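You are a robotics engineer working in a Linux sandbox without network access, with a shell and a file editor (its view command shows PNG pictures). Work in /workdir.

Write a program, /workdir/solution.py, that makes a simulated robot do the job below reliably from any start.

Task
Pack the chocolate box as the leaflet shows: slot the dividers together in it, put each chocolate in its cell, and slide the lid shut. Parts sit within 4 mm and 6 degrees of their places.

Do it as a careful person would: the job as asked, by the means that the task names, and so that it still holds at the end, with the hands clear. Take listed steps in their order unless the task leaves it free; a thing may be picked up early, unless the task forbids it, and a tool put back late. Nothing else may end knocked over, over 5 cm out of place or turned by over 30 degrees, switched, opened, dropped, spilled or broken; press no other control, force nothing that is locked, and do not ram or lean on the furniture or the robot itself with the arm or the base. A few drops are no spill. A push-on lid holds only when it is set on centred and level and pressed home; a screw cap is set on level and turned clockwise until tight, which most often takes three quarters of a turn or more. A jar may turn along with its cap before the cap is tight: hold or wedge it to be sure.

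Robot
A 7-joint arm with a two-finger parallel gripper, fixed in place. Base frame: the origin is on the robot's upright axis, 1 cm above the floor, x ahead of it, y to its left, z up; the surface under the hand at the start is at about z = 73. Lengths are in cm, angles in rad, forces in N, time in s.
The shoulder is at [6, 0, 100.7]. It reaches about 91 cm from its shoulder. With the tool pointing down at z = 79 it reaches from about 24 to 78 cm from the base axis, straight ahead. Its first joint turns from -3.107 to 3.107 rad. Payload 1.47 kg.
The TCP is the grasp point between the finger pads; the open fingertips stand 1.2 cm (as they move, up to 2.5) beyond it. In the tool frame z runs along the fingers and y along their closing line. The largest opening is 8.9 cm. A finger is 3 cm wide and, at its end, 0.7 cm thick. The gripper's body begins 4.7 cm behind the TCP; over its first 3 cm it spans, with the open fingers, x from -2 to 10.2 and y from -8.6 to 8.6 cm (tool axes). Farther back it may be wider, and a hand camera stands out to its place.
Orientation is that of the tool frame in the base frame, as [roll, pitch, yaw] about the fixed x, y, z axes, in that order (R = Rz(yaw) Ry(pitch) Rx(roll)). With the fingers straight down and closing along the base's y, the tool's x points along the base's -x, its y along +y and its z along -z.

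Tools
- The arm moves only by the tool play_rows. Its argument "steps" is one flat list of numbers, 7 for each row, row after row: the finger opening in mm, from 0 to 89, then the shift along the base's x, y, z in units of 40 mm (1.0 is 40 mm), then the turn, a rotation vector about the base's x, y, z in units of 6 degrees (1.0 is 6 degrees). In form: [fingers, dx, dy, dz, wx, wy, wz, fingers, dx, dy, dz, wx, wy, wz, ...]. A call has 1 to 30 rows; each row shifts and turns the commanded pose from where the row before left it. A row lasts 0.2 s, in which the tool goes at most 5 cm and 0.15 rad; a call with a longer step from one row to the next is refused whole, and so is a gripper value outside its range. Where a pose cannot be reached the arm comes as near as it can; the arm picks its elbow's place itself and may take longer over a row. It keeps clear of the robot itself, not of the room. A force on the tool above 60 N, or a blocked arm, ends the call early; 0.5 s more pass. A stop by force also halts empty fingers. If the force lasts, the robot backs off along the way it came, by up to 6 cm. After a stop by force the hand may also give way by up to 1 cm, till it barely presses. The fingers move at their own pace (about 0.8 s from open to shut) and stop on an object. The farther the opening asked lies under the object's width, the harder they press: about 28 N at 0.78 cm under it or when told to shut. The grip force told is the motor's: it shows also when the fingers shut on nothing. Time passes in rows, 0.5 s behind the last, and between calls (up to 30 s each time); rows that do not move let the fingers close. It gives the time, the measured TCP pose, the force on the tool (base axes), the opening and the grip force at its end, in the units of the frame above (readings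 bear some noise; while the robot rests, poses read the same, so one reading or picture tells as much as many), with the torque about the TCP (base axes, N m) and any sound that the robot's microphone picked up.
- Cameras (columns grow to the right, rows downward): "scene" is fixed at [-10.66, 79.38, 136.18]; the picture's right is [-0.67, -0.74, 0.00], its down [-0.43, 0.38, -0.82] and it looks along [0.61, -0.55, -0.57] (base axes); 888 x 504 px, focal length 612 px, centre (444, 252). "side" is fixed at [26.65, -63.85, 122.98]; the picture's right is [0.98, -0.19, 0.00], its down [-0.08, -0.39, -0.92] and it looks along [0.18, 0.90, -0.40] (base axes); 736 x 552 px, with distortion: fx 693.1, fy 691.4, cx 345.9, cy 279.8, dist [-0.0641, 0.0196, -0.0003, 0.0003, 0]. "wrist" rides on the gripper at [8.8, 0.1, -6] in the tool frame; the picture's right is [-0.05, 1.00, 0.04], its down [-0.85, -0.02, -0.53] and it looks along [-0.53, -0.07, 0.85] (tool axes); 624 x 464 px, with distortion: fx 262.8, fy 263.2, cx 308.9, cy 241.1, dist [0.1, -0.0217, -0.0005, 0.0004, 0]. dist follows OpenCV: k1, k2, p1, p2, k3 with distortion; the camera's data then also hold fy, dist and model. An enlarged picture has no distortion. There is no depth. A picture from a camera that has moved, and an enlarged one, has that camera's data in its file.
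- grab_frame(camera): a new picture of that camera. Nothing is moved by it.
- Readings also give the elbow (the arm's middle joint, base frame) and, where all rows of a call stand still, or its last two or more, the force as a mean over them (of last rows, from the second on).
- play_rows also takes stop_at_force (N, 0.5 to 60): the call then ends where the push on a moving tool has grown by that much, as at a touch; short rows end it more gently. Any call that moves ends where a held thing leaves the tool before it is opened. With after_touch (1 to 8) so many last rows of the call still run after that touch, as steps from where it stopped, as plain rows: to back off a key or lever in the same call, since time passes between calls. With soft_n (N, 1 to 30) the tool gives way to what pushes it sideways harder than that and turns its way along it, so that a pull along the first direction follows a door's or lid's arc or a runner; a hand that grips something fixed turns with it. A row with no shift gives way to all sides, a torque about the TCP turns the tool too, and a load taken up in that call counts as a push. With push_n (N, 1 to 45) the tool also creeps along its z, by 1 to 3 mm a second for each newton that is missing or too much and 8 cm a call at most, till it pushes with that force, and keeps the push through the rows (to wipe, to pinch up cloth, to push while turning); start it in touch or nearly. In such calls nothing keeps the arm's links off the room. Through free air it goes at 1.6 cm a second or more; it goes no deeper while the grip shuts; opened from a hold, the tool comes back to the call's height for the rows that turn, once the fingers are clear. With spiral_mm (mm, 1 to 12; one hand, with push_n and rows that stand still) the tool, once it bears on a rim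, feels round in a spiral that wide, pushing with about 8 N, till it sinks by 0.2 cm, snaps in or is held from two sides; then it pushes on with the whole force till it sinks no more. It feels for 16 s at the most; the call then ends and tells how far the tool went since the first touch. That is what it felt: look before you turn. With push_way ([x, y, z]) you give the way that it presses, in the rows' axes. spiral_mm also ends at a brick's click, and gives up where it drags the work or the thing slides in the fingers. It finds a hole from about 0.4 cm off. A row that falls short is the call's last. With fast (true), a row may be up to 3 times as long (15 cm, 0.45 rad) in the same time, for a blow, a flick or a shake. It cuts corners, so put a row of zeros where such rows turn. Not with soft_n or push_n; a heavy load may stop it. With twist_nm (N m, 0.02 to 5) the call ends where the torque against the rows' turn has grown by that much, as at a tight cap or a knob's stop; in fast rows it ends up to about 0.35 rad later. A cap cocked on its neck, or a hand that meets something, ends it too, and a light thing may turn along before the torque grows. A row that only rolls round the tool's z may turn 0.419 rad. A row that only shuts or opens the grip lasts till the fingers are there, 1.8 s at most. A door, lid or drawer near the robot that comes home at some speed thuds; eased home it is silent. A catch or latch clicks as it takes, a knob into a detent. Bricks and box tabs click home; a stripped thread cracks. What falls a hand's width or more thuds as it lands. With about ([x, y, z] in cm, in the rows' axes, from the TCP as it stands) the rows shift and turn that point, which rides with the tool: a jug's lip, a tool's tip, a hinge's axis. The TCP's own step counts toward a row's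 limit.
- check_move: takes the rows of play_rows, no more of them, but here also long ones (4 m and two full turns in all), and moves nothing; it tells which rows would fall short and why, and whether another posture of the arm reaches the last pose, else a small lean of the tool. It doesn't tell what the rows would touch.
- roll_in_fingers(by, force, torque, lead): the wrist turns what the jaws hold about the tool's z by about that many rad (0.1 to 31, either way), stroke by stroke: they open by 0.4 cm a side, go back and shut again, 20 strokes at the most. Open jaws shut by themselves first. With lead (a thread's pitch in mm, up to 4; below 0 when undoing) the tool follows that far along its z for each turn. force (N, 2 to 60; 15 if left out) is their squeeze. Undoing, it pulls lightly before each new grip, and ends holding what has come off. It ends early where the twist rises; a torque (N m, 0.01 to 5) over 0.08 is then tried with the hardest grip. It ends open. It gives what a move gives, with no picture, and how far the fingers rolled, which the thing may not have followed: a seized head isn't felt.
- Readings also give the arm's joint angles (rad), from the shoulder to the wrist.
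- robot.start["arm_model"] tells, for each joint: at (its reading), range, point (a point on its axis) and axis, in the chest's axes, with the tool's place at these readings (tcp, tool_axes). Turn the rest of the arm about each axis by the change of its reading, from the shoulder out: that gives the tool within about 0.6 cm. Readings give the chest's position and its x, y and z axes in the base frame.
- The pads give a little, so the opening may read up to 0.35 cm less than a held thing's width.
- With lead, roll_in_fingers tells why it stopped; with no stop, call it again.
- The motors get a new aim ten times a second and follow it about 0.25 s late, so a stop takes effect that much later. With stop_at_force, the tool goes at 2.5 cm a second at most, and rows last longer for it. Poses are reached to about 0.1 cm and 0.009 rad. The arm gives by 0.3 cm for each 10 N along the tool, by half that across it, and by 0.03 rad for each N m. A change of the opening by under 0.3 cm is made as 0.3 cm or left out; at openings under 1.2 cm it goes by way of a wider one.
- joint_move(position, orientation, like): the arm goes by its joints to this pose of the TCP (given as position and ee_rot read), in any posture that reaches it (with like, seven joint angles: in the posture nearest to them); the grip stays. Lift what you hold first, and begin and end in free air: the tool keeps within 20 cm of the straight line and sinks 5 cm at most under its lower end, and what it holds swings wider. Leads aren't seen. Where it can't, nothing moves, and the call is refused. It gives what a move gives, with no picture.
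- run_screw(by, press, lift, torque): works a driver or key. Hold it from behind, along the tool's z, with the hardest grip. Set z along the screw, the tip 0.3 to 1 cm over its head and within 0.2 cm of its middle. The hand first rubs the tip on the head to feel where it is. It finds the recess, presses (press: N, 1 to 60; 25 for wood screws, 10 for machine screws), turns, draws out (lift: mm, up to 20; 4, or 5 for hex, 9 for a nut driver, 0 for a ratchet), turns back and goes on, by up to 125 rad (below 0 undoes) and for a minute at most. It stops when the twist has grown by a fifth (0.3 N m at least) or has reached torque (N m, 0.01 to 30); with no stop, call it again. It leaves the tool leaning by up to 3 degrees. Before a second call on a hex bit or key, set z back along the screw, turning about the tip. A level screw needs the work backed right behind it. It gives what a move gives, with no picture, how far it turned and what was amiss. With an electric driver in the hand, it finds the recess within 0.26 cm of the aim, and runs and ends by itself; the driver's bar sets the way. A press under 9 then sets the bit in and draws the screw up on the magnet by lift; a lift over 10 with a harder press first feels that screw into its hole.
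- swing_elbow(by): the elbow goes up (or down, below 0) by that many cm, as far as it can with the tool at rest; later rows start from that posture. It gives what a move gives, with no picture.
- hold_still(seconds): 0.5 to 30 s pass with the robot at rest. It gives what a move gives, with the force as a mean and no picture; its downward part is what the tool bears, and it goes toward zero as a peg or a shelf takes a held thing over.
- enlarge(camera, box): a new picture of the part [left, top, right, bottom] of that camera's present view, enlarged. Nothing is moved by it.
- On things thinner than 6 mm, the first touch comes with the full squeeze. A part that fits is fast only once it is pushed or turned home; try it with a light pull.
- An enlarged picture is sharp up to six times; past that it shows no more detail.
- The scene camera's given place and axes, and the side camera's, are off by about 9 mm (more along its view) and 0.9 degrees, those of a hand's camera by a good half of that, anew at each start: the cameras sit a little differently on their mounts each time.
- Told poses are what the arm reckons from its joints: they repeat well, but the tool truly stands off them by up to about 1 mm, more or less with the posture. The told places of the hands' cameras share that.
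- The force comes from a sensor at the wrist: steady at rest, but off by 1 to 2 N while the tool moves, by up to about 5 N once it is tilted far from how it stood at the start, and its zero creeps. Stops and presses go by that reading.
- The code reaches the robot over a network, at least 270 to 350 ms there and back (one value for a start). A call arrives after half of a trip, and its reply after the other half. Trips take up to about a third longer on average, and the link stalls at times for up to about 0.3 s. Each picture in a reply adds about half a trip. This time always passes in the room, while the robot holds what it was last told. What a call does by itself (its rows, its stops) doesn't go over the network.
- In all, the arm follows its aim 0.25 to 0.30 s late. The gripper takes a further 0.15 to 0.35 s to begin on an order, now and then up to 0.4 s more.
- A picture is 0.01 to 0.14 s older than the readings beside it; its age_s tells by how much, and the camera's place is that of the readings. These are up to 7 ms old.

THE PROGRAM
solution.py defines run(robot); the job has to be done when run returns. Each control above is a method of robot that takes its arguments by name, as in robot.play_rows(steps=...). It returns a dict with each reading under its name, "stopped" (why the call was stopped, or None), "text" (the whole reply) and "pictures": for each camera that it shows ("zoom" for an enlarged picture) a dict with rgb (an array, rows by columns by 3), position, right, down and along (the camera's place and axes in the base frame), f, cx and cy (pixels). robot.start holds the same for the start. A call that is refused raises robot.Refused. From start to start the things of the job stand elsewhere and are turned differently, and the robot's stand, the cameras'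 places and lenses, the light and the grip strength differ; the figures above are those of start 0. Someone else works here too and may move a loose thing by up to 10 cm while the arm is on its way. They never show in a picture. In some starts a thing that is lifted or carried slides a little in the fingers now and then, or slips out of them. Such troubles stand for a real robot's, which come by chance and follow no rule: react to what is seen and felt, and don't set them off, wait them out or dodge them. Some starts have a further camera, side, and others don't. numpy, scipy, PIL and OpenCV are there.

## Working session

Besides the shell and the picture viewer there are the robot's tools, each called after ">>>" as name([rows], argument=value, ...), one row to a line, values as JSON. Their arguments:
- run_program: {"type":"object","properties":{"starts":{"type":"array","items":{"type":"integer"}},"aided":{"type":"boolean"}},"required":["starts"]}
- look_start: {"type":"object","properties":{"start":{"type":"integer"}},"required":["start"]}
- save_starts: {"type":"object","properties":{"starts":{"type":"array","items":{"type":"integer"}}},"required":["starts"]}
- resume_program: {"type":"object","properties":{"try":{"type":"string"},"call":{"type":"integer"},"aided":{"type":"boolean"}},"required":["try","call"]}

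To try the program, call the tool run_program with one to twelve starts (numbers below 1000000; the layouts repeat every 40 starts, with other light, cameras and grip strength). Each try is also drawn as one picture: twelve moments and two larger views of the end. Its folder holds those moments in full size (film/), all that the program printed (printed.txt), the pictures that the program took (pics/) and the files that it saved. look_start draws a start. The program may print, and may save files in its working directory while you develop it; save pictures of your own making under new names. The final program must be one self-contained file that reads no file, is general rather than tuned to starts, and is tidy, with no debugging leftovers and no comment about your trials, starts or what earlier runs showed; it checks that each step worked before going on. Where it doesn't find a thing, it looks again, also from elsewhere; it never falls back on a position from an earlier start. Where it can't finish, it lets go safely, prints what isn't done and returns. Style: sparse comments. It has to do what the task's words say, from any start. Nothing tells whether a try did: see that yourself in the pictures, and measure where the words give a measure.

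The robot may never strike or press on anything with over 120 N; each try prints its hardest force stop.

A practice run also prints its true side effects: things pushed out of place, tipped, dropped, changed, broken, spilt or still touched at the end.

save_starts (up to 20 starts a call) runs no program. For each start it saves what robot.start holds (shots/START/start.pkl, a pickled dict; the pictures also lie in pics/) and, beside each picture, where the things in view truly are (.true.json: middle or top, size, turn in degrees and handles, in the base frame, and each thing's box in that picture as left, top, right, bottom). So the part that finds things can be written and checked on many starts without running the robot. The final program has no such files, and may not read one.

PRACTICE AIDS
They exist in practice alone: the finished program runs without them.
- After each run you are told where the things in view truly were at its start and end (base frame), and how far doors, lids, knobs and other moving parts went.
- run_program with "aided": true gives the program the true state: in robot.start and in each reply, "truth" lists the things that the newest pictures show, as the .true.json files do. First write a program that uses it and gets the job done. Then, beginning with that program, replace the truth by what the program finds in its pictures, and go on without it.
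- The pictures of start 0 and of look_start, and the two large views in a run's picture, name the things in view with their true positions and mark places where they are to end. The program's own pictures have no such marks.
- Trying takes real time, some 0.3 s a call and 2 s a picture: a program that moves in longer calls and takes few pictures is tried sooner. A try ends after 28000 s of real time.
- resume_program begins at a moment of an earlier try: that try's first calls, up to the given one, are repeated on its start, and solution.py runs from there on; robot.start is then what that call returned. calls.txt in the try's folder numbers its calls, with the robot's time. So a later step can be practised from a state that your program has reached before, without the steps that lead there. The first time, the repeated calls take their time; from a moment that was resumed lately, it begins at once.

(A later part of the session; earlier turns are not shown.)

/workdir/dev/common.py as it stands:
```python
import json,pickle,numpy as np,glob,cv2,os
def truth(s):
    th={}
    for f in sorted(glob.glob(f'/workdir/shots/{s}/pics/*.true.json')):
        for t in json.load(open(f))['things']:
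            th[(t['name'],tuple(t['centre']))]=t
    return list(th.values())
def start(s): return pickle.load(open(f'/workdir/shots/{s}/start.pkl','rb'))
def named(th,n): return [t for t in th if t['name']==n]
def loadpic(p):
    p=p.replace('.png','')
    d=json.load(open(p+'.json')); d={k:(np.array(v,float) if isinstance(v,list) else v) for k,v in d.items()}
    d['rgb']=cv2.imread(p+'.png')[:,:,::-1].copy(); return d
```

```bash
cd /workdir; cat src/d_kit.py src/e_leaflet.py src/f_box.py src/g_dividers.py src/g_fallen.py src/h_sweets.py; cat exp/spy.py; cat dev/n.sh; cat dev/judge.py
```

```text
# ---------------------------------------------------------------- the kit
# Sizes are those of a kit at scale 1. The box's x points to its open end, the lid's to its handle.

BOX_HALF, BOX_WALL, BOX_FLOOR, BOX_TOP, GROOVE = vec(9.8, 5.35, 0), 0.75, 0.5, 4.7, 3.7
CELLS = [vec(x, y, BOX_FLOOR) for y in (2.375, -2.375) for x in (6.9, 2.3, -2.3, -6.9)]
SLOTS = 4.6, 0.0, -4.6
LONG, SHORT, DIVIDER_THICK, DIVIDER_HIGH = 17.85, 8.9, 0.3, 2.8
LID_HALF, LID_THICK = vec(9.375, 4.89, 0), 0.4
HANDLE, HANDLE_HALF = vec(8.68, 0, 1.6), vec(0.6, 2.5, 0)

BOX_RIM = Outline.of(mirrored([
    (vec(-9.8, 5.35, 4.7), vec(9.8, 5.35, 4.7), -Y), (vec(-9.05, 4.6, 4.7), vec(8.8, 4.6, 4.7), Y),
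    (vec(-9.8, 0, 4.7), vec(-9.8, 5.35, 4.7), X), (vec(-9.05, 0, 4.7), vec(-9.05, 4.6, 4.7), -X),
    (vec(9.8, 0, 3.7), vec(9.8, 3.9, 3.7), -X), (vec(9.05, 0.6, 3.7), vec(9.05, 3.9, 3.7), X),
    (vec(9.8, 4.7, 4.7), vec(9.8, 5.25, 4.7), -X)], Y))
BOX_SIDES = Outline.of(mirrored([(vec(-9.8, 5.35, 4.7), vec(9.8, 5.35, 4.7), -Y)]
                                + 6 * mirrored([(vec(9.8, 4.9, 4.7), vec(9.8, 5.25, 4.7), -X)], X), Y))
LID_FRAME = Outline.of(mirrored([
    (vec(-8.7, 4.89, 0), vec(9.3, 4.89, 0), -Y), (vec(-8.5, 3.99, 0), vec(7.8, 3.99, 0), Y),
    (vec(9.375, 3.3, 0), vec(9.375, 4.89, 0), -X), (vec(7.975, 3.2, 0), vec(7.975, 3.9, 0), X),
    (vec(-9.375, 0, -0.08), vec(-9.375, 4.5, -0.08), X), (vec(-8.625, 0, 0), vec(-8.625, 3.9, 0), -X)], Y))
LID_ENDS = LID_FRAME.part(LID_FRAME.inward[:, 0] != 0)
LID_WINDOW = [LID_FRAME.part((LID_FRAME.inward @ way > 0) & (LID_FRAME.points @ way > 0)) for way in (X, -X, Y, -Y)]


# ---------------------------------------------------------------- the leaflet
# Its frame lies in the middle of the chart, the picture of the packed box from above.

SHEET = Pose((0, 0, 0), turn(X * 60 * DEG))
SHEET_SPAN = np.array([(-37.8, -6.6, -8), (6.2, 25.4, 0)])
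CHART_HEIGHT, CHART_SCALE = 5.7, 0.49
CHART = Outline.of(mirrored([(vec(-4.8, 2.62, 0), vec(4.8, 2.62, 0), -Y)], Y)
                   + mirrored([(vec(4.8, -2.62, 0), vec(4.8, 2.62, 0), -X)], X), 0.5, "ink")


def chart_guesses(view, table, shoulder):
    """Poses and sizes at which the view shows a dark oblong on white paper, the likeliest first."""
    dark = np.vstack([lattice((-4.3, -2.2, 0, 2.2, 4.3), (-2.1, 0, 2.1)), lattice((-12, -9), (-0.8,))])
    paper = np.vstack([lattice((-4, -2, 0, 2, 4), (-3.4, 3.4)), lattice((5.6,), (-2, 0, 2)),
                       lattice((-13, -10, -7), (-4, 6.5))])
    spots = Plan(shoulder, 115, 0.6).ground.reshape(-1, 3) + (table + CHART_HEIGHT) * Z
    spots = spots[view.shows(spots)]
    column, row = view.project(spots).astype(int).T
    light = -cv2.blur(view.ink, (5, 5))
    contrast = light - ndimage.grey_closing(light, int(view.size[0] / 14))
    spots = spots[np.argsort(contrast[row, column])[:12000]]
    facing = heading(view.on_level([view.centre], table)[0] - shoulder) - math.pi / 2
    guesses = []
    for yaw, size in itertools.product(facing + np.arange(-70, 71, 10) * DEG, (0.78, 0.9, 1.02)):
        sheet = level((0, 0, 0), yaw) @ SHEET
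        inside, outside = (-view.sample(view.ink, spots[:, None] + sheet(size * p)) for p in (dark, paper))
        score = np.nan_to_num((outside.mean(1) - outside.std(1) - inside.mean(1) - inside.std(1))
                              / (outside.mean(1) + 40))
        guesses += [(score[i], sheet.moved(spots[i]), size) for i in np.argsort(-score)[:20]]
    chosen = []
    for score, pose, size in sorted(guesses, key=lambda guess: -guess[0]):
        if score > 0.15 and all(norm(pose.p - other.p) > 6 for other, _ in chosen):
            chosen.append((pose, size))
    return chosen[:3]


def read_chart(view, guess, size):
    """The chart's pose, its size and the kind that it shows in each cell, or None."""
    def placed(x):
        return Pose(guess.p + (x[0], x[1], 0), turn(Z * x[2]) @ guess.R @ turn(X * x[3])), size + x[4]

    def scene(x):
        return [(view, CHART.at(*placed(x)))]

    best = adjust(scene, (2, 2, 0.2, 0.02, 0.1), (1, 0.8, 0.6, 0.4, 0.2, 0.1))
    pose, size = placed(best)
    paper = np.median(view.sample(view.colour, pose(size * lattice(range(-4, 5), (-3.5, 3.5)))), 0)
    discs = np.array([ring(CHART_SCALE * flat(cell), 0.38) for cell in CELLS])
    colours = view.sample(view.colour, pose(size * discs)) / (paper + 1)
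    if support([(view, CHART.at(pose, size))], 0.1) < 0.65 or not np.isfinite(colours).all():
        return None
    r, g, b = np.median(colours, 1).T
    traits = {"dark": b - 2 * r, "gold": g - b, "white": b, "red": r - g}
    kinds = [None] * len(CELLS)
    for kind, trait in traits.items():
        first, second, third = np.argsort(-trait)[:3]
        if trait[second] - trait[third] > 0.06:
            kinds[first] = kinds[second] = kind
    return (pose, size, kinds) if all(kinds) else None


# ---------------------------------------------------------------- finding the box and the lid

def box_in(views, table, centre, radius, scale, heave=0.0):
    """The best fit of the box within the radius, and its support."""
    plan, fits = Plan(centre, radius + 12, 0.3), [(Pose(centre), 0)]
    for guess in plan.search(views, BOX_RIM, scale, [table], np.arange(0, 180, 3) * DEG, 4):
        fits += [fit(BOX_RIM, scale, pose, views, (1, 1, heave, 0, 0, 0.1)) for pose in (guess, guess.reversed())]
    return strongest(fits)


def calibrate(views, box, scale, heave):
    """The correction to the wrist camera's place under which all views agree on the box."""
    def state(x):
        return Pose().nudged(x[:6]), box.nudged(x[6:12]), scale + x[12]

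    def scene(x):
        correction, pose, size = state(x)
        rim = BOX_RIM.at(pose, size)
        return [(view.placed(view.pose @ correction), rim) for view in views]

    best = adjust(scene, (0.5, 0.5, 0.5, 0.01, 0.01, 0.01, 1, 1, heave, 0.002, 0.002, 0.05, 0.04),
                  (1.2, 1, 0.8, 0.6, 0.4, 0.3, 0.2, 0.15, 0.1))
    return *state(best), support(scene(best))


def aligned(view, box, scale):
    """The camera's pose under which the view agrees with the box's pose, and its support."""
    rim, fits = BOX_RIM.at(box, scale), [(view.pose, 0)]
    guesses = Plan(box.p, 17, 0.2).search([view], BOX_RIM, scale, [box.p[2]], box.yaw + vec(-1, 0, 1) * DEG, 6, 0.4)
    for guess in [box] + guesses:
        start = view.pose.moved(box.p - guess.p)
        best = adjust(lambda x: [(view.placed(start.nudged(x)), rim)], (1, 1, 1.5, 0.016, 0.016, 0.016),
                      (0.4, 0.3, 0.2, 0.15, 0.1))
        fits.append((start.nudged(best), support([(view.placed(start.nudged(best)), rim)])))
    return strongest(fits)


def fit_lid(views, scale, lid, slack, edges=LID_FRAME):
    """Fits the lid about its handle, by the edges whose side faces the cameras do not see."""
    pivot = Pose(scale * flat(HANDLE))
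    sights = [unit(lid.inv()(view.pose.p) - edges.points) for view in views]
    sharp = [edges.part((edges.inward * sight).sum(1) > -0.25 * sight[:, 2]) for sight in sights]

    def placed(x):
        return (lid @ pivot).nudged(x) @ pivot.inv()

    def scene(x):
        return [(view, outline.at(placed(x), scale)) for view, outline in zip(views, sharp)]

    best = adjust(scene, slack, (0.5, 0.35, 0.25, 0.15, 0.1))
    return placed(best), support(scene(best))


def lid_in(views, centre, radius, scale):
    """The best fit of a lid that lies round the centre, at about its height, and its support."""
    plan, fits = Plan(centre, radius + 12, 0.3), [(Pose(centre), 0)]
    for view in views:
        for guess in plan.search([view], LID_FRAME, scale, [centre[2]], np.arange(0, 180, 3) * DEG, 4):
            for pose in (guess, guess.reversed()):
                pose, score = fit(LID_FRAME, scale, pose, views, (1, 1, 1, 0.15, 0.1, 0.1),
                                  (1.2, 1, 0.8, 0.6, 0.4, 0.25, 0.15, 0.1))
                fits.append((pose, score * has_handle(views, pose, scale)))
    return strongest(fits)


def has_handle(views, lid, scale):
    """Near 1 where the dark handle shows on the lighter frame at the expected end."""
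    def red(points):
        values = np.concatenate([view.sample(view.colour, lid(scale * points))[:, 0] for view in views])
        return np.median(values[np.isfinite(values)]) if np.isfinite(values).any() else math.nan

    handle, frame = HANDLE + lattice((-0.3, 0.3), range(-2, 3)), lattice((8.8, 9.1), (-3.9, -3.4, 3.4, 3.9))
    return float(np.clip(np.nan_to_num(1 - red(handle) / (red(frame) + 1)) / 0.12, 0, 1))


# ---------------------------------------------------------------- finding dividers
# A divider's frame lies in the middle of its top edge, with x along it and z up.

def divider_top(length, sides=True, ends=True):
    if length == LONG:
        stops = sorted([-LONG / 2, LONG / 2] + [x + side for x in SLOTS for side in (-0.28, 0.28)])
    else:
        stops = [0.08 - SHORT / 2, SHORT / 2 - 0.08]
    edges, half = [], DIVIDER_THICK / 2
    for start, end in zip(stops[::2], stops[1::2]):
        if sides:
            edges += [(vec(start + 0.1, half, 0), vec(end - 0.1, half, 0), -Y)]
        if ends:
            edges += [(vec(x, 0, 0), vec(x, 0.1, 0), way) for x, way in ((start, X), (end, -X))]
    return Outline.of(mirrored(edges, Y), 0.4)


def divider_silhouette(length, scale, pose, view):
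    half, axes = scale * vec(length, DIVIDER_THICK, DIVIDER_HIGH) / 2, np.eye(3)
    middle = pose.moved(-half[2] * pose.z)
    eye, edges = middle.inv()(view.pose.p), []
    for front, back in itertools.product([*axes, *-axes], repeat=2):
        if front @ back == 0 and front @ eye > abs(front) @ half and back @ eye <= abs(back) @ half:
            spot, along = (front + back) * half, np.cross(front, back)
            inward, reach = unit(np.cross(along, spot - eye)), along * np.maximum(half - 0.25, 0.1)
            edges.append((spot - reach, spot + reach, inward))
    return Outline.of(edges, 0.35, "tone").at(middle)


def fit_divider(views, length, scale, pose):
    """A standing divider's pose and support."""
    slack = 0.2, 0.2, 0.3, 0, 0.05, 0.03
    pose, _ = fit(divider_top(length, ends=False), scale, pose, views, slack, (0.25, 0.2, 0.15))
    pose, ends = fit(divider_top(length, sides=False), scale, pose, views, (1, 0, 0, 0, 0, 0), (0.8, 0.5, 0.3))
    pose, whole = fit(divider_top(length), scale, pose, views, slack, (0.2, 0.15, 0.1))
    seen = np.any([view.shows(divider_top(length).at(pose, scale).points) for view in views], 0).mean()
    return pose, seen ** 3 * whole * (0.5 + 0.5 * ends) * min(1.0, 1.5 * shine(views, pose, length * scale))


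def held_divider(close, afar, length, scale, part, pivot):
    """The pose of a divider that may have slid in its own plane or turned about the pivot."""
    def turned(degrees):
        pose = part @ Pose(pivot, turn(Y * degrees * DEG)) @ Pose(-pivot)
        shifts = lattice(np.arange(-8, 9) / 10, (0,), np.arange(-8, 5) / 10) @ pose.R.T
        strength = np.mean([edge_strength(view, divider_silhouette(length, scale, pose, view), shifts)
                            for view in afar], 0) - 0.05 * np.linalg.norm(shifts, axis=1) - abs(degrees) / 200
        return pose.moved(shifts[strength.argmax()]), strength.max()

    def scene(x):
        pose = guess.nudged(x)
        return ([(close, divider_top(length).at(pose, scale))]
                + [(view, outline.at(pose @ guess.inv())) for view, outline in zip(afar, outlines)])

    guess = strongest([(part, 0.3)] + [turned(degrees) for degrees in np.arange(-15, 16) if afar])[0]
    outlines = [divider_silhouette(length, scale, guess, view) for view in afar]
    best = adjust(scene, (0.3, 0.1, 0.15, 0, 0.02, 0.01), (0.3, 0.2, 0.15, 0.1))
    return guess.nudged(best), support(scene(best)[:1])


def shine(views, pose, length):
    """How bright a divider's top edge is, against the brightest wood close by."""
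    along = np.linspace(-0.47, 0.47, 24) * length
    shares = []
    for view in views:
        wood = view.sample(view.wood, pose(lattice(along, np.linspace(-1.5, 1.5, 21)))).reshape(24, 21)
        wood = wood[np.isfinite(wood[:, 10])]
        if len(wood) > 5:
            low, high = np.nanpercentile(wood, (10, 96))
            shares.append((np.percentile(wood[:, 10], 25) - low) / (high - low + 20))
    return min(shares, default=0.0)


def dividers_in(views, centre, radius, table, scale, lengths):
    """Pairs of length and pose of the dividers that stand within the radius."""
    plan, found = Plan(centre, radius, 0.12), []
    heights = table + scale * (DIVIDER_HIGH + vec(0, 0.6, 1.5))

    def taken(pose):
        return any((abs(other.inv()(pose.p)) < (size * scale / 2 + 2, 0.3, 9)).all() for size, other in found)

    for length in sorted(set(lengths), reverse=True):
        yaws = np.arange(0, 180, 27 / length) * DEG
        fits = []
        for guess in plan.search(views, divider_top(length), scale, heights, yaws, 60, 0.3):
            if not taken(guess) and len(fits) < 6 * lengths.count(length) + 4:
                fits.append(fit_divider(views, length, scale, guess))
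        for pose, score in sorted(fits, key=lambda pair: -pair[1]):
            wanted = sum(size == length for size, _ in found) < lengths.count(length)
            if DEBUG and not taken(pose): print('%.2f'%score,end='* ' if wanted and score>.5 else ' ')
            if wanted and score > 0.45 and not taken(pose):
                found.append((length, pose))
    return found


def wooden(view):
    r, g, _ = np.moveaxis(view.colour, 2, 0)
    warmth = (r - g) / (r + g + 20)
    return np.float32(warmth > np.median(warmth) + 0.05)


def woodwork(views, centre, table):
    """Points at the heights of the divider block at which no view shows the bare table."""
    plan = Plan(centre, 20, 0.3)
    points = np.vstack([plan.ground + (table + height) * Z for height in (0.6, 1.2)])
    return points[np.fmin.reduce([view.sample(wooden(view), points) for view in views]) > 0.5]


def clutter(views, centre, table, known):
    """Places with many wooden edges, apart from the known ones, the busiest first."""
    plan, busy = Plan(centre, 65, 0.25), 0
    for view in views:
        edges = np.hypot(*np.gradient(view.wood))
        layer = wooden(view) * edges / (edges + 10)
        busy = np.maximum(busy, cv2.GaussianBlur(np.nan_to_num(plan.picture(view, layer, table + 2)), (0, 0), 12))
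    for point, radius in known:
        busy[np.linalg.norm(plan.ground - flat(point), axis=2) < radius] = 0
    return [plan.ground[at] + (table + 3) * Z for at in plan.peaks(busy, 4, 12)]


# A face's frame lies in its middle, with z out of the divider and y towards the top edge.

def divider_face(length, width=DIVIDER_HIGH):
    x, y = length / 2, width / 2
    return Outline.of(mirrored([(vec(0.3 - x, y, 0), vec(x - 0.3, y, 0), -Y)], Y)
                      + 2 * mirrored([(vec(x, 0.3 - y, 0), vec(x, y - 0.3, 0), -X)], X))


def looks_like_face(views, face, length, scale):
    """Near 1 for evenly bright wood that stops at both ends and is dark at the notches."""
    def wood(points):
        return np.vstack([view.sample(view.wood, face(scale * points)) for view in views])

    def typical(values, rank=50):
        return float(np.nanpercentile(np.append(values, 0), rank))

    def dip(spots):
        rows = wood(spots[:, None] + lattice(np.arange(-6, 7) / 10, (0,)))
        return typical(1 - rows[:, 4:9].min(1) / np.maximum(rows[:, [0, -1]].min(1), 20))

    notches = lattice(SLOTS, (0.4, 0.7, 1.0)) if length == LONG else lattice((0,), (-0.4, -0.7, -1.0))
    stations = [-length / 2 - 0.8, *np.linspace(0.6 - length / 2, length / 2 - 0.6, 4), length / 2 + 0.8]
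    before, *inside, after = (typical(wood(lattice((x,), np.linspace(-1, 1, 5))), 78) for x in stations)
    bright = max(typical(wood(lattice(stations, np.linspace(-3, 3, 41))), 95), 20)
    lit = typical(wood(lattice(stations[1:-1], np.linspace(-1, 1, 5)))) / (0.3 + 0.5 * face.z[2])
    marks = ((dip(notches) - abs(dip(-notches))) / 0.12, min(min(inside) / 0.55, lit) / bright,
             0.8 + min(inside[0] - before, inside[-1] - after) / bright / 0.6,
             np.mean([view.shows(face.p) for view in views]))
    return np.prod(np.clip(marks, 0, 1) ** (1, 3, 1, 1))


def fallen_in(views, centre, radius, table, scale):
    """Pairs of length and face of the dividers that lie or lean within the radius."""
    plan, fits, found = Plan(centre, radius + 6, 0.3), [], []
    for length, roll in itertools.product((LONG, SHORT), (0, 0.6, 1.0)):
        outline = divider_face(length, DIVIDER_HIGH * math.cos(roll))
        heights, yaws = table + np.arange(0.3, 5.2, 0.8), np.arange(0, 180, 50 / length) * DEG
        for guess in plan.search(views, outline, scale, heights, yaws, 8, 1.0):
            for angle in {roll, -roll}:
                pose, score = fit(divider_face(length), scale, guess @ Pose(R=turn(X * angle)), views,
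                                  (1, 1, 1, 0.4, 0.2, 0.1), (0.9, 0.7, 0.5, 0.4, 0.25, 0.15, 0.1))
                fits += [(score * looks_like_face(views, face, length, scale), length, face)
                         for face in (pose, pose.reversed())]
    for score, length, face in sorted(fits, key=lambda row: -row[0] - row[1] / 30):
        taken = any((abs(other.inv()(face.p)) < (max(size, length) / 2, 1.1, 2.2 if size == length else 0.7)).all()
                    for size, other in found)
        if score > 0.55 and not taken:
            found.append((length, face))
            if DEBUG: face.score = score
    return found


# ---------------------------------------------------------------- finding chocolates
# A chocolate's frame lies in the middle of its foot. Profiles list radius and height.

PLATTER = 0.6
CUP = [(1.2, 0), (1.46, 1.1)]
PROFILES = {"dark": [(1.4, 1.55), (1.25, 2.0), (0.9, 2.35), (0.4, 2.56)],
            "gold": [(1.4, 1.75), (0.1, 2.9)],
            "white": [(1.4, 1.8), (1.25, 2.05)],
            "red": [(1.4, 1.85), (1.05, 2.3)]}
GRIP_HEIGHTS = {"dark": 1.3, "gold": 1.38, "white": 1.5, "red": 1.48}


def silhouette(kind, scale, pose, view):
    radii, heights = scale * np.array(CUP + PROFILES[kind]).T
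    sight = unit(pose(1.3 * Z) - view.pose.p)
    across = unit(np.cross(sight, view.pose.y))
    outward = ring(0, 1, 28)[:, :2] @ (across, np.cross(sight, across))
    rise = outward @ pose.z
    sideways = outward - rise[:, None] * pose.z
    widest = (np.linalg.norm(sideways, axis=1)[:, None] * radii + rise[:, None] * heights).argmax(1)
    points = pose.p + radii[widest, None] * unit(sideways) + heights[widest, None] * pose.z
    return Outline(points, 0.25 * np.cross(outward, sight), -outward, "tone")


def kind_at(views, pose, scale):
    """The kind of chocolate whose colour the views show at this place, if any."""
    spots = np.vstack([pose(scale * ring(1.85 * Z, radius)) for radius in (0.6, 0.85, 1.1, 1.2)])
    colours = np.vstack([view.sample(view.colour, spots) for view in views])
    r, g, b = colours = colours[np.isfinite(colours).all(1)].T
    if len(r) < 25:
        return None
    bright = colours.max(0)
    vivid, yellowness = 1 - (colours.min(0) + 5) / (bright + 5), (g - b) / np.maximum(r - b, 1)
    shares = {"red": np.mean((vivid > 0.55) & (yellowness < 0.32) & (r > 55)) / 0.2,
              "gold": np.mean((vivid > 0.5) & (yellowness > 0.42) & (r > 0.85 * g) & (g > 45)) / 0.35,
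              "white": np.mean((vivid < 0.3) & (g > 110) & (r > 0.85 * g)) / 0.6,
              "dark": np.mean((vivid < 0.7) & (bright < 125) & (r > 0.95 * b)) / 0.7}
    if DEBUG > 1: print(vec(*shares.values()))
    kind = max(shares, key=shares.get)
    return kind if shares[kind] > 1 else None


def fit_chocolate(views, kind, scale, pose, heave=0.0, reach=0.8):
    """A chocolate's pose near the given one, and its support."""
    def scene(x):
        return [(view, silhouette(kind, scale, pose.moved(x), view)) for view in views]

    steps = np.linspace(-reach, reach, 21)
    shifts = lattice(steps, steps, np.arange(-heave, heave + 0.01, 0.2))
    strength = np.mean([edge_strength(*pair, shifts) for pair in scene(0)], 0)
    pose = pose.moved(shifts[strength.argmax()])
    best = adjust(scene, (0.2, 0.2, heave / 2), (0.2, 0.15))
    if DEBUG: STRENGTH.append(strength.max())
    return pose.moved(best), support(scene(best), 0.1, 0.2) * min(1.0, strength.max() / 0.65)


def chocolates_in(views, centre, radius, scale, heave=0.0):
    """Pairs of kind and pose of the chocolates that stand round the centre, at about its height."""
    plan, grain = Plan(centre, radius + 2, 0.16), 0
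    for view in views:
        colour = cv2.GaussianBlur(plan.picture(view, view.colour, centre[2] + 1.3 * scale), (0, 0), 1.0)
        dy, dx = np.gradient(colour, axis=(0, 1))
        xx, xy, yy = (dx * dx).sum(2), (dx * dy).sum(2), (dy * dy).sum(2)
        grain = grain + np.nan_to_num(np.dstack([xx - yy, 2 * xy]) / (xx + yy + 25)[..., None])
    angles = np.arange(60) * 6 * DEG
    circle = Outline(1.45 * scale * toward(angles), None, toward(2 * angles))
    found = []
    for at in plan.peaks(plan.match(np.float32(grain), circle), 24, 1.5):
        pose = Pose(plan.ground[at] + centre[2] * Z)
        kind = kind_at(views, pose, scale)
        if kind and norm(pose.p - centre) < 1.5 * radius:
            pose, score = fit_chocolate(views, kind, scale, pose, heave)
            if DEBUG>1: print(kind,'%.2f'%score,end=' | ')
            whole = all(view.shows(ring(pose(Z), 1.5)).all() for view in views)
            new = all(norm(pose.p - other.p) > 2 for _, other in found)
            if score > 0.7 and whole and new and kind_at(views, pose, scale) == kind:
                found.append((kind, pose))
    return found




import pickle, traceback, sys
real_run = run
LOOKS, BENCH = [], []
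class Spy:
    def __init__(s, robot): s.r = robot; s.start = robot.start; s.Refused = robot.Refused
    def __getattr__(s, name):
        def call(**k):
            r = getattr(s.r, name)(**k)
            CALLS.append(dict({a: b for a, b in r.items() if a != 'pictures'}, name=name, args=k))
            return r
        return call
def _init(self, robot, old=Bench.__init__):
    old(self, robot); BENCH.append(self)
Bench.__init__ = _init
def _look(self, points=None, name='wrist', old=Eyes.look):
    v = old(self, points, name); b = BENCH[0]; f = sys._getframe(1); tags = []; step = ''
    while f:
        tags.append(f.f_code.co_qualname)
        if isinstance(f.f_locals.get('self'), Step): step = f.f_locals['self'].name
        f = f.f_back
    pr = lambda p: p and (p.p, p.R)
    LOOKS.append(dict(call=len(CALLS), cam=name, tags=tags[:7], step=step, pose=pr(v.pose), hidden=cv2.imencode('.png', v.hidden)[1], box=pr(b.box), scale=b.scale,
                      tool=pr(b.arm.pose), table=b.arm.table, kinds=b.kinds, fix={k: pr(p) for k, p in self.correction.items()}, leaflet=b.arm.leaflet and (pr(b.arm.leaflet[0]), b.arm.leaflet[1])))
    return v
Eyes.look = _look
import builtins
SAID = []
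def print(*a, **k): SAID.append(' '.join(map(str, a))); note('!!', *a)
def run(robot):
    try: real_run(Spy(robot))
    except Exception: print(traceback.format_exc()[-900:])
    builtins.print(len(SAID) - 1, 'troubles;', SAID[-1])
    open('notes.txt', 'w').write('\n'.join(NOTES) + '\n'); pickle.dump(CALLS, open('calls.pkl', 'wb')); pickle.dump(LOOKS, open('looks.pkl', 'wb'))
for d in /workdir/runs/$1*; do echo $d | cut -d/ -f4; grep -v -E ' box [01]|divider( [123])? 0\.[0-4]| at \[|aligned|calibration|touch| lower | grip \[| hover |lost on purpose|took 0.[23]| gap |scooped 0.[23]| dividers | rest | laid | scoop ' $d/notes.txt | cut -c1-150; done
from lib import *
def judge(th,kinds):
    b=named(th,'chocolate box')
    if not b: return 'no box'
    b=b[0]; s=max(b['size'])/19.6; box=level(vec(*b['centre'])-2.35*s*Z,b['yaw']*DEG); inv=box.inv(); out=[]
    def err(name,p,yaw=None):
        c=[(norm(inv(vec(*t['centre']))-p),max(t['tilt'],0 if yaw is None else abs(wrap((t['yaw']-b['yaw']-yaw)*DEG,math.pi))/DEG)) for t in th if t['name'].startswith(name)]
        return min(c,default=(99,99))
    d=[err('long',s*vec(0,0,1.9),0)]+[err('short',s*vec(x,0,1.9),90) for x in SLOTS]
    H=dict(dark=1.3,gold=1.47,white=1.1,red=1.17)
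    c=[err(k,s*(cell+H[k]*Z)) for k,cell in zip(kinds,CELLS)]
    l=[err('sliding',s*vec(.325,0,4.72),0)]
    m=[np.max(x,0) for x in (d,c,l)]
    return ('OK  ' if all(a<.4 and t<=6 for a,t in m) else 'BAD ')+' '.join('%s %.2f/%d'%(n,*v) for n,v in zip(('div','choc','lid'),m))
if __name__=='__main__':
  for d in sorted(glob.glob('/workdir/runs/%s*'%sys.argv[1])):
    C=pickle.load(open(d+'/calls.pkl','rb')); K=pickle.load(open(d+'/looks.pkl','rb'))
    th=C[K[-1]['call']-1].get('truth') if K else None
    print(d.split('/')[-1],judge(th,K[-1]['kinds']) if th and K[-1]['kinds'] else '')
    N=[x.strip() for x in open(d+'/notes.txt') if ('!!' in x or 'searched' in x or ' blocked [' in x or 'dragged' in x) and 'is packed' not in x]
    for x in N[:int(sys.argv[2]) if len(sys.argv)>2 else 5]: print('    ',x[:130])
```

View /workdir/start0/pics/000_scene.png

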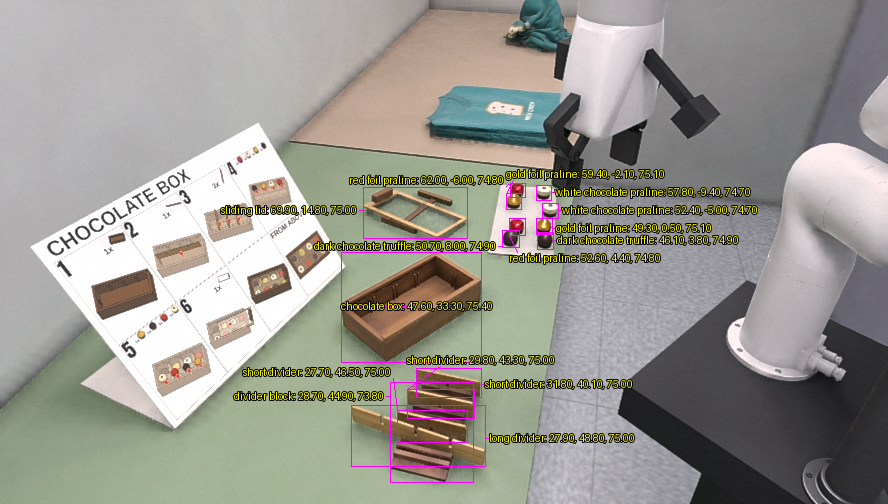

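```bash
cd /workdir; cat dev/lib.py; cat dev/sub.py; cat dev/t_calls.py; cat exp/drop2.py
```

```text
import sys,glob,time
for f in sorted(glob.glob('/workdir/src/[a-y]_*.py')): exec(compile(open(f).read(),f,'exec'))
from common import *
def sheet(ims,nc,out='/workdir/viz/m.png'):
    rows=[]
    for i in range(0,len(ims),nc):
        H=max(m.shape[0] for m in ims[i:i+nc]); rows.append(np.hstack([np.pad(m,((0,H-m.shape[0]+3),(0,3),(0,0))) for m in ims[i:i+nc]]))
    W=max(r.shape[1] for r in rows); cv2.imwrite(out,np.vstack([np.pad(r,((0,0),(0,W-r.shape[1]),(0,0))) for r in rows]))
def draw(v,pts=(),text='',w=480,crop=None):
    im=v.rgb[:,:,::-1].copy(); o=vec(0,0)
    if crop is not None:
        u=v.project(np.array(crop)); a=np.clip(u.min(0),0,v.size-9).astype(int); b=np.clip(u.max(0),a+8,v.size).astype(int); im=im[a[1]:b[1],a[0]:b[0]]; o=a
    k=w/max(im.shape[1],im.shape[0]); im=cv2.resize(im,None,fx=k,fy=k,interpolation=cv2.INTER_AREA if k<1 else cv2.INTER_CUBIC)
    for i,P in enumerate(pts):
        for u in (v.project(np.array(P).reshape(-1,3))-o+.5)*k-.5:
            if abs(u).max()<5000: cv2.circle(im,tuple(int(round(c*8)) for c in u),9,[(255,0,0),(0,0,255),(255,0,255),(255,255,0),(0,255,0)][i%5],-1,cv2.LINE_AA,3)
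    cv2.putText(im,str(text),(3,14),0,.5,(0,0,255),1,cv2.LINE_AA); return im
def ortho(v,pose,xr,yr,ppc,text=''):
    xs=np.arange(xr[0],xr[1],1/ppc); ys=np.arange(yr[1],yr[0],-1/ppc)
    im=np.nan_to_num(v.sample(v.rgb.astype(np.float32),pose(xs[None,:,None]*X+ys[:,None,None]*Y)))[:,:,::-1].astype(np.uint8).copy()
    cv2.putText(im,str(text),(3,14),0,.5,(0,0,255),1,cv2.LINE_AA); return im
def logs():
    for f in ['/workdir/runs/010_start1/log.pkl']+sorted(glob.glob('/workdir/runs/011_*/log.pkl'),key=lambda f:int(f.split('start')[1].split('/')[0])):
        s=int(f.split('start')[1].split('/')[0]); yield s,pickle.load(open(f,'rb'))
def views(log,tag,fix=Pose()): return [View(l['pic'],fix) for l in log if l['tag']==tag]
np.set_printoptions(suppress=True,linewidth=170,precision=3,legacy='1.25')
def cal(s):
    c=pickle.load(open('/workdir/dev/cal.pkl','rb'))[s]; return Pose(c[0],c[1]),Pose(c[2],c[3]),c[4]
class L: pass
def looks(pat,tag='',cam=None):
    for d in sorted(sum([glob.glob('/workdir/runs/%s*/looks.pkl'%p if 'start' not in p else '/workdir/runs/%s/looks.pkl'%p) for p in pat.split(',')],[])):
        d=d[:-10]; C=pickle.load(open(d+'/calls.pkl','rb')); K=pickle.load(open(d+'/looks.pkl','rb'))
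        P=sorted([p for p in glob.glob(d+'/pics/*.png')],key=lambda p:int(os.path.basename(p).split('_')[0]))[-len(K):]
        for k,p in zip(K,P):
            if all(any(t in x for x in k['tags']) for t in tag.split('+')) and cam in (None,k['cam']):
                l=L(); l.__dict__.update(k); l.run=d.split('/')[-1]; l.path=p
                l.view=View(loadpic(p)).placed(Pose(*k['pose'])); l.view.hidden=cv2.imdecode(k['hidden'],0)
                l.box=k['box'] and Pose(*k['box']); l.tool=Pose(*k['tool']); l.truth=C[k['call']-1].get('truth',[]); yield l
def sub(p,*pairs):
    p='/workdir/'+p; s=open(p).read()
    for a,b in zip(pairs[::2],pairs[1::2]):
        if isinstance(a,tuple):
            i=s.index(a[0]); j=s.index(a[1],i+1) if a[1] else len(s); s=s[:i]+b+s[j:]
        else:
            assert s.count(a)==1,(s.count(a),a); s=s.replace(a,b)
    open(p,'w').write(s)
from lib import *
C=pickle.load(open('/workdir/runs/%s/calls.pkl'%sys.argv[1],'rb'))
pos=None
for i,c in enumerate(C):
    pos=c.get('position',pos)
    if not int(sys.argv[2])<=i+1<=int(sys.argv[3]): continue
    t=[(x['name'][:9],x['centre'],x['yaw'],x['tilt']) for x in c.get('truth',[]) if any(k in x['name'] for k in sys.argv[4:]) and norm(np.array(x['centre'])-pos)<14] if c['name'] in('enlarge','grab_frame') else ''
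    if 'position' in c: print(i+1,c['name'][:5],c.get('time'),c['position'],c.get('opening'),c.get('finger_force'),c.get('force'),c['args'].get('steps',[0])[0].__round__(1),c.get('stopped') or '')
    else: print(i+1,c['name'][:5],t)


def lose(bench, step, grip, share):
    arm = bench.arm
    seat = cheapest(step.seats(grip), "")
    path = arm.route(bench.above(seat @ grip, CARRY), 0, 0, 3.0)
    n = int(share * len(path))
    rows, before = [], arm.pose
    for i, pose in enumerate(([arm.pose] * 2 + path)[:n + 4]):
        rows += [0 if i < n else 13, *(pose.p - before.p) / 4, *turn_of(pose.R @ before.R.T) / (6 * DEG)]
        before = pose
    arm.ask("play_rows", steps=[float(v) for v in rows[:210]])
    raise Slipped('lost on purpose')


def run(robot):
    bench = Bench(robot)
    rng = np.random.default_rng(int(robot.start['pictures']['scene']['rgb'].sum()))
    bench.survey(); bench.read_leaflet(); bench.measure_box()
    stock = DividerStock(bench)
    steps = [Divider(bench, stock, LONG, 0.0)] + [Divider(bench, stock, SHORT, x) for x in SLOTS]
    insert = Divider.insert
    def once(self, grip):
        if not hasattr(self, 'once') and self.attempt == 0 and not stock.fallen:
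            self.once = 1
            lose(bench, self, grip, 0.15 + rng.random() * 0.5)
        insert(self, grip)
    Divider.insert = once
    try:
        for step in steps:
            step.tries = 6
            step.run()
        print('ALL IN')
    except Trouble as t: print('FAILED', step.name, t)
    bench.put_back()
```

```bash
cd /workdir/dev; python t_calls.py 037_start12 64 78 divider; echo; python t_calls.py 037_start22 70 82 divider; echo; python t_calls.py 037_start22 100 112 divider
```

```text
64 play_ 145.5 [27.33, 47.94, 82.48] 2.68 23.4 [-0.3, -0.5, 0.1] 21.0 
65 play_ 148.2 [27.39, 47.99, 80.35] 2.68 24.7 [-0.1, -0.5, 0.5] 21.0 stopped in row 8: the force on the tool changed by as much as was asked; the commanded pose now lies on the row's line, as far along as the tool got
66 play_ 149.6 [27.39, 48.0, 80.34] 3.36 0.0 [0.0, -0.2, 0.5] 34.0 
67 play_ 151.1 [27.43, 47.92, 84.24] 3.36 0.0 [0.0, 0.2, 0.1] 34.0 
68 play_ 154.2 [35.27, 48.15, 82.56] 2.16 0.0 [0.2, 0.6, 0.3] 21.9 
69 play_ 155.8 [35.34, 48.01, 80.78] 2.16 0.1 [-0.2, 0.2, 0.5] 21.9 
70 play_ 157.8 [34.58, 49.26, 79.78] 2.16 0.1 [0.5, 0.1, 0.4] 21.9 
71 play_ 159.7 [34.71, 49.6, 80.64] 0.32 25.0 [-0.2, 0.3, 12.0] 0.0 
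72 play_ 162.9 [34.99, 48.7, 82.74] 0.28 24.3 [0.3, 0.5, 0.1] 0.0 
73 play_ 164.1 [34.92, 48.72, 84.28] 0.28 25.2 [0.2, 0.4, -0.2] 0.0 
74 play_ 168.4 [20.98, 51.82, 88.87] 0.28 25.0 [-0.1, 0.1, 0.0] 0.0 
75 enlar [('long divi', [21.2, 49.2, 86.2], 75.0, 22)]
76 play_ 171.1 [26.36, 49.05, 97.39] 8.88 0.1 [0.1, -0.2, -0.1] 89.0 
77 enlar []
78 play_ 174.2 [30.75, 39.38, 94.95] 8.88 0.0 [0.0, 0.2, 0.4] 89.0 

70 play_ 168.0 [40.4, 52.81, 82.83] 2.77 26.7 [0.1, 0.0, 0.1] 21.7 
71 play_ 170.4 [40.45, 52.86, 81.18] 2.77 27.0 [0.1, 0.1, 0.6] 21.7 stopped in row 7: the force on the tool changed by as much as was asked; the commanded pose now lies on the row's line, as far along as the tool got
72 play_ 171.9 [40.42, 52.82, 81.17] 3.47 0.1 [0.2, 0.2, 0.2] 34.7 
73 play_ 173.4 [40.36, 52.76, 84.51] 3.47 0.0 [-0.1, 0.1, 0.1] 34.7 
74 play_ 176.5 [34.08, 52.19, 82.87] 2.15 0.1 [-0.1, -0.6, -1.7] 21.9 
75 play_ 178.2 [34.05, 52.17, 81.19] 2.15 0.0 [-0.1, -1.0, -1.6] 21.9 
76 play_ 180.2 [34.94, 51.15, 80.14] 2.15 0.0 [-0.1, -0.8, -1.7] 21.9 
77 play_ 181.9 [35.26, 51.18, 81.08] 0.43 25.4 [0.9, -2.4, 12.3] 0.0 
78 play_ 185.2 [34.52, 51.56, 83.15] 0.27 24.6 [-0.2, -0.7, -1.8] 0.0 
79 play_ 186.5 [34.49, 51.54, 84.54] 0.27 25.0 [-0.1, -0.7, -1.8] 0.0 
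80 play_ 189.8 [45.14, 42.5, 90.21] 0.27 24.4 [0.0, 0.2, 0.0] 0.0 
81 enlar [('long divi', [46.2, 44.0, 87.3], -132.0, 12)]
82 play_ 193.4 [36.8, 40.38, 95.56] 8.89 0.1 [-0.3, -0.6, 1.2] 89.0 

100 play_ 238.9 [38.05, 51.23, 82.73] 2.77 27.2 [0.0, 0.0, 0.0] 21.7 
101 play_ 240.4 [38.11, 51.42, 82.91] 2.77 27.1 [0.0, -0.1, 0.2] 21.7 
102 play_ 241.9 [38.11, 51.28, 82.88] 2.77 27.0 [0.0, -0.1, 0.0] 21.7 
103 play_ 244.4 [38.11, 51.28, 80.98] 2.77 26.9 [0.2, -0.1, 0.8] 21.7 stopped in row 7: the force on the tool changed by as much as was asked; the commanded pose now lies on the row's line, as far along as the tool got
104 play_ 245.6 [38.11, 51.27, 80.97] 3.47 0.1 [0.1, -0.2, 0.2] 34.7 
105 play_ 247.2 [38.08, 51.26, 84.61] 3.47 0.1 [0.0, -0.1, 0.3] 34.7 
106 play_ 250.2 [33.95, 52.44, 82.83] 2.18 0.0 [-0.1, -0.9, -1.6] 21.9 
107 play_ 251.9 [33.95, 52.43, 81.21] 2.18 0.0 [-0.1, -0.8, -0.9] 21.9 
108 play_ 254.0 [34.85, 51.36, 80.0] 2.18 0.1 [-0.1, -0.9, -1.5] 21.9 
109 play_ 256.2 [34.84, 51.37, 80.17] 0.0 23.1 [-0.2, -1.1, 0.0] 0.0 stopped in row 1: the held thing left the tool; the commanded pose is now the measured one
110 play_ 257.9 [34.81, 51.41, 84.57] 0.0 22.8 [-0.2, -0.9, -1.5] 0.0 
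111 play_ 261.2 [45.06, 42.68, 90.19] 0.0 22.2 [-0.1, -0.1, 0.1] 0.0 
112 enlar []
```

```bash
cd /workdir; bash dev/n.sh 037 | cut -c1-130 | head -150
```

```text
037_start12
#53 examined [[17.85 [11.06 68.91 75.48] 0.46 -0.012]]
#56 took 2.68 2.70 24.10 [0.03 0.009 0.003]
#72 !! The long divider: the arm was held up.
#87 examined [[17.85 [27.52 42.19 76.87] -0.11 -0.31]]
#90 took 2.72 2.70 27.60 [0.06 -0.03 0.08]
#113 in hand 0.75 [0.07 -0.013 -0.10] [0.000 -0.003 0.000]
#134 The long divider 1.00 0.05 0.001
#159 in hand 0.79 [0.13 -0.04 0.05] [-0.000 -0.000 0.000]
#176 Short divider 1 1.00 0.10 0.012
#192 in hand 0.58 [0.21 -0.10 -0.012] [0.000 0.05 0.001]
#210 Short divider 2 1.00 0.08 0.005
#222 examined [[8.90 [10.94 70.64 75.81] -0.03 -0.002]]
#225 took 2.12 2.70 0.10 [0.11 -0.015 0.07]
#225 !! Short divider 3: the fingers did not get hold of the part.
#241 examined [[8.90 [10.80 70.68 75.81] -0.04 0.000]]
#244 took 2.08 2.70 0.20 [-0.05 0.14 0.10]
#244 !! Short divider 3: the fingers did not get hold of the part.
#260 examined [[8.90 [10.83 70.60 75.81] -0.04 0.000]]
#263 took 2.08 2.70 0.50 [0.05 0.004 0.09]
#263 !! Short divider 3: the fingers did not get hold of the part.
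#279 examined [[8.90 [9.89 70.65 75.82] -0.03 -0.002]]
#282 took 2.08 2.70 0.30 [-0.016 0.003 0.08]
#282 !! Short divider 3: the fingers did not get hold of the part.
#298 examined [[8.90 [8.95 70.89 75.18] 0.43 -0.002]]
#301 pushed [0.07 1.00 0.000] [0.24 5.19 -0.002] None
#301 !! Short divider 3: the divider had to be moved clear.
#316 examined [[8.90 [9.04 75.38 75.15] 0.42 0.12]]
#322 took 2.68 2.70 21.20 [-0.06 -0.06 0.75]
#324 !! Short divider 3: the part slipped out of the fingers.
#327 !! FAILED Short divider 3 it did not work after several attempts
037_start22
#56 examined [[17.85 [23.55 44.02 77.79] 0.008 -0.001]]
#61 took 2.77 2.77 26.80 [-0.07 -0.02 0.03]
#78 !! The long divider: the arm was held up.
#93 examined [[17.85 [43.13 44.95 79.08] 0.013 0.001]]
#96 took 2.77 2.77 27.10 [0.014 0.07 0.06]
#109 !! The long divider: the part slipped out of the fingers.
#124 examined [[17.85 [38.86 50.03 79.11] 0.05 -0.001]]
#127 took 2.77 2.77 27.00 [-0.06 -0.02 0.04]
#141 scooped 0.000
#141 !! The long divider: the fingers did not get hold of the part.
#162 examined [[17.85 [36.57 52.93 74.46] -0.03 0.001]]
#165 took 2.77 2.77 27.20 [0.04 0.08 0.25]
#183 in hand 0.60 [0.48 -0.003 -0.19] [-0.000 0.019 -0.003]
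#205 The long divider 1.00 0.07 0.004
#223 in hand 0.95 [-0.10 0.02 -0.05] [0.000 0.003 0.010]
#240 Short divider 1 1.00 0.02 0.001
#253 examined [[8.90 [18.19 41.43 75.61] 0.41 -0.002]]
#258 took 2.11 2.77 0.20 [-0.03 -0.10 0.02]
#258 !! Short divider 2: the fingers did not get hold of the part.
#274 examined [[8.90 [19.48 41.05 75.49] 0.32 -0.016]]
#277 pushed [-0.39 -0.92 -0.000] [-1.99 -4.85 0.07] None
#277 !! Short divider 2: the divider had to be moved clear.
#303 in hand 0.95 [-0.05 -0.11 -0.02] [0.000 0.018 0.010]
#322 Short divider 2 1.00 -0.010 0.005
#337 examined [[8.90 [16.65 37.84 76.19] -0.17 -0.008]]
#342 took 2.11 2.77 0.10 [0.04 0.05 0.25]
#342 !! Short divider 3: the fingers did not get hold of the part.
#363 examined [[8.90 [16.84 37.75 75.84] 0.20 -0.03]]
#367 took 2.18 2.77 0.10 [-0.010 0.004 -0.02]
#367 !! Short divider 3: the fingers did not get hold of the part.
#389 examined [[8.90 [16.87 37.80 75.48] 0.32 -0.005]]
#394 took 2.15 2.77 0.000 [-0.04 -0.02 -0.02]
#394 !! Short divider 3: the fingers did not get hold of the part.
#415 examined [[8.90 [16.88 37.84 75.53] 0.35 -0.005]]
#419 took 2.73 2.77 17.20 [-0.019 0.002 0.03]
#441 in hand 0.60 [-0.03 -0.002 0.33] [-0.000 -0.12 0.001]
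#460 Short divider 3 1.00 -0.02 0.02
#460 !! ALL IN
037_start3
#53 examined [[17.85 [18.21 68.48 75.02] -0.012 0.004]]
#58 took 2.62 2.63 21.60 [-0.005 -0.07 0.008]
#81 in hand 1.00 [0.12 -0.006 0.12] [-0.000 -0.013 0.000]
#98 The long divider 1.00 0.06 0.003
#106 !! Short divider 1: the divider is no longer where it was.
#117 !! Short divider 1: the divider is no longer where it was.
#129 !! Short divider 1: the divider is no longer where it was.
#140 !! Short divider 1: the divider is no longer where it was.
#151 !! Short divider 1: the divider is no longer where it was.
#162 !! Short divider 1: the divider is no longer where it was.
#165 !! FAILED Short divider 1 it did not work after several attempts
037_start36
#53 examined [[17.85 [2.70 68.26 76.43] 0.009 -0.004] [8.90 [-2.58 68.64 76.08] 0.39 -0.03]]
#57 took 2.68 2.69 16.60 [0.06 0.003 -0.08]
#79 in hand 0.70 [0.58 0.05 -0.30] [-0.000 0.06 -0.006]
#102 The long divider 1.00 0.11 0.005
#128 in hand 1.00 [-0.04 -0.04 -0.009] [-0.000 -0.001 0.003]
#144 Short divider 1 1.00 0.02 0.012
#162 in hand 1.00 [-0.06 -0.05 0.012] [0.000 0.004 0.002]
#182 Short divider 2 1.00 0.12 0.008
#195 examined [[8.90 [-2.51 68.19 76.04] 0.33 0.008]]
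#199 took 2.60 2.69 16.50 [0.05 0.000 0.07]
#212 scooped 0.000
#212 !! Short divider 3: the fingers did not get hold of the part.
#234 !! unwind [2.23 -0.35 -0.26 2.77 -0.92 0.76 1.36]
#235 !! Short divider 3: the arm refused a move (it found no way there; nothing moved).
#249 !! unwind [2.39 -0.36 -0.42 2.77 -0.98 0.81 1.42]
#250 !! Short divider 3: the arm refused a move (it found no way there; nothing moved).
#264 !! unwind [2.30 -0.35 -0.34 2.77 -0.94 0.79 1.38]
#265 !! Short divider 3: the arm refused a move (it found no way there; nothing moved).
#279 !! unwind [2.33 -0.35 -0.36 2.76 -0.95 0.79 1.39]
#280 !! Short divider 3: the arm refused a move (it found no way there; nothing moved).
#294 !! unwind [2.31 -0.34 -0.34 2.76 -0.94 0.79 1.38]
#295 !! Short divider 3: the arm refused a move (it found no way there; nothing moved).
#298 !! FAILED Short divider 3 it did not work after several attempts
037_start9
#52 examined [[17.85 [43.03 55.31 75.52] 0.02 -0.09]]
#56 took 2.77 2.76 21.40 [-0.03 0.05 0.10]
#82 box searched 0.94 [-0.83 -0.70 -0.04]
#89 in hand 0.90 [-0.05 -0.009 0.35] [0.000 0.10 0.004]
#107 The long divider 1.00 0.09 0.000
#140 examined [[8.90 [34.42 46.44 75.09] -0.24 -0.001]]
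#143 pushed [-0.99 -0.17 -0.000] [-5.21 -0.92 0.02] None
#143 !! Short divider 1: the divider had to be moved clear.
#158 examined [[8.90 [33.35 45.82 74.76] -0.016 -0.004]]
#161 dragged [0.69 -3.94 0.000] [-0.30 0.50 4.10] None
#161 !! Short divider 1: the divider had to be moved clear.
#177 examined [[8.90 [34.02 42.66 74.71] -0.009 -0.002]]
#180 took 2.77 2.76 21.30 [0.014 0.04 0.28]
#198 in hand 0.82 [0.14 0.09 0.17] [0.000 -0.02 0.014]
#218 Short divider 1 1.00 0.004 0.03
#231 !! Short divider 2: no divider can be gripped.
#239 !! Short divider 2: no divider can be gripped.
#247 !! Short divider 2: no divider can be gripped.
#255 !! Short divider 2: no divider can be gripped.
#263 !! Short divider 2: no divider can be gripped.
#271 !! Short divider 2: no divider can be gripped.
#273 !! FAILED Short divider 2 it did not work after several attempts
```

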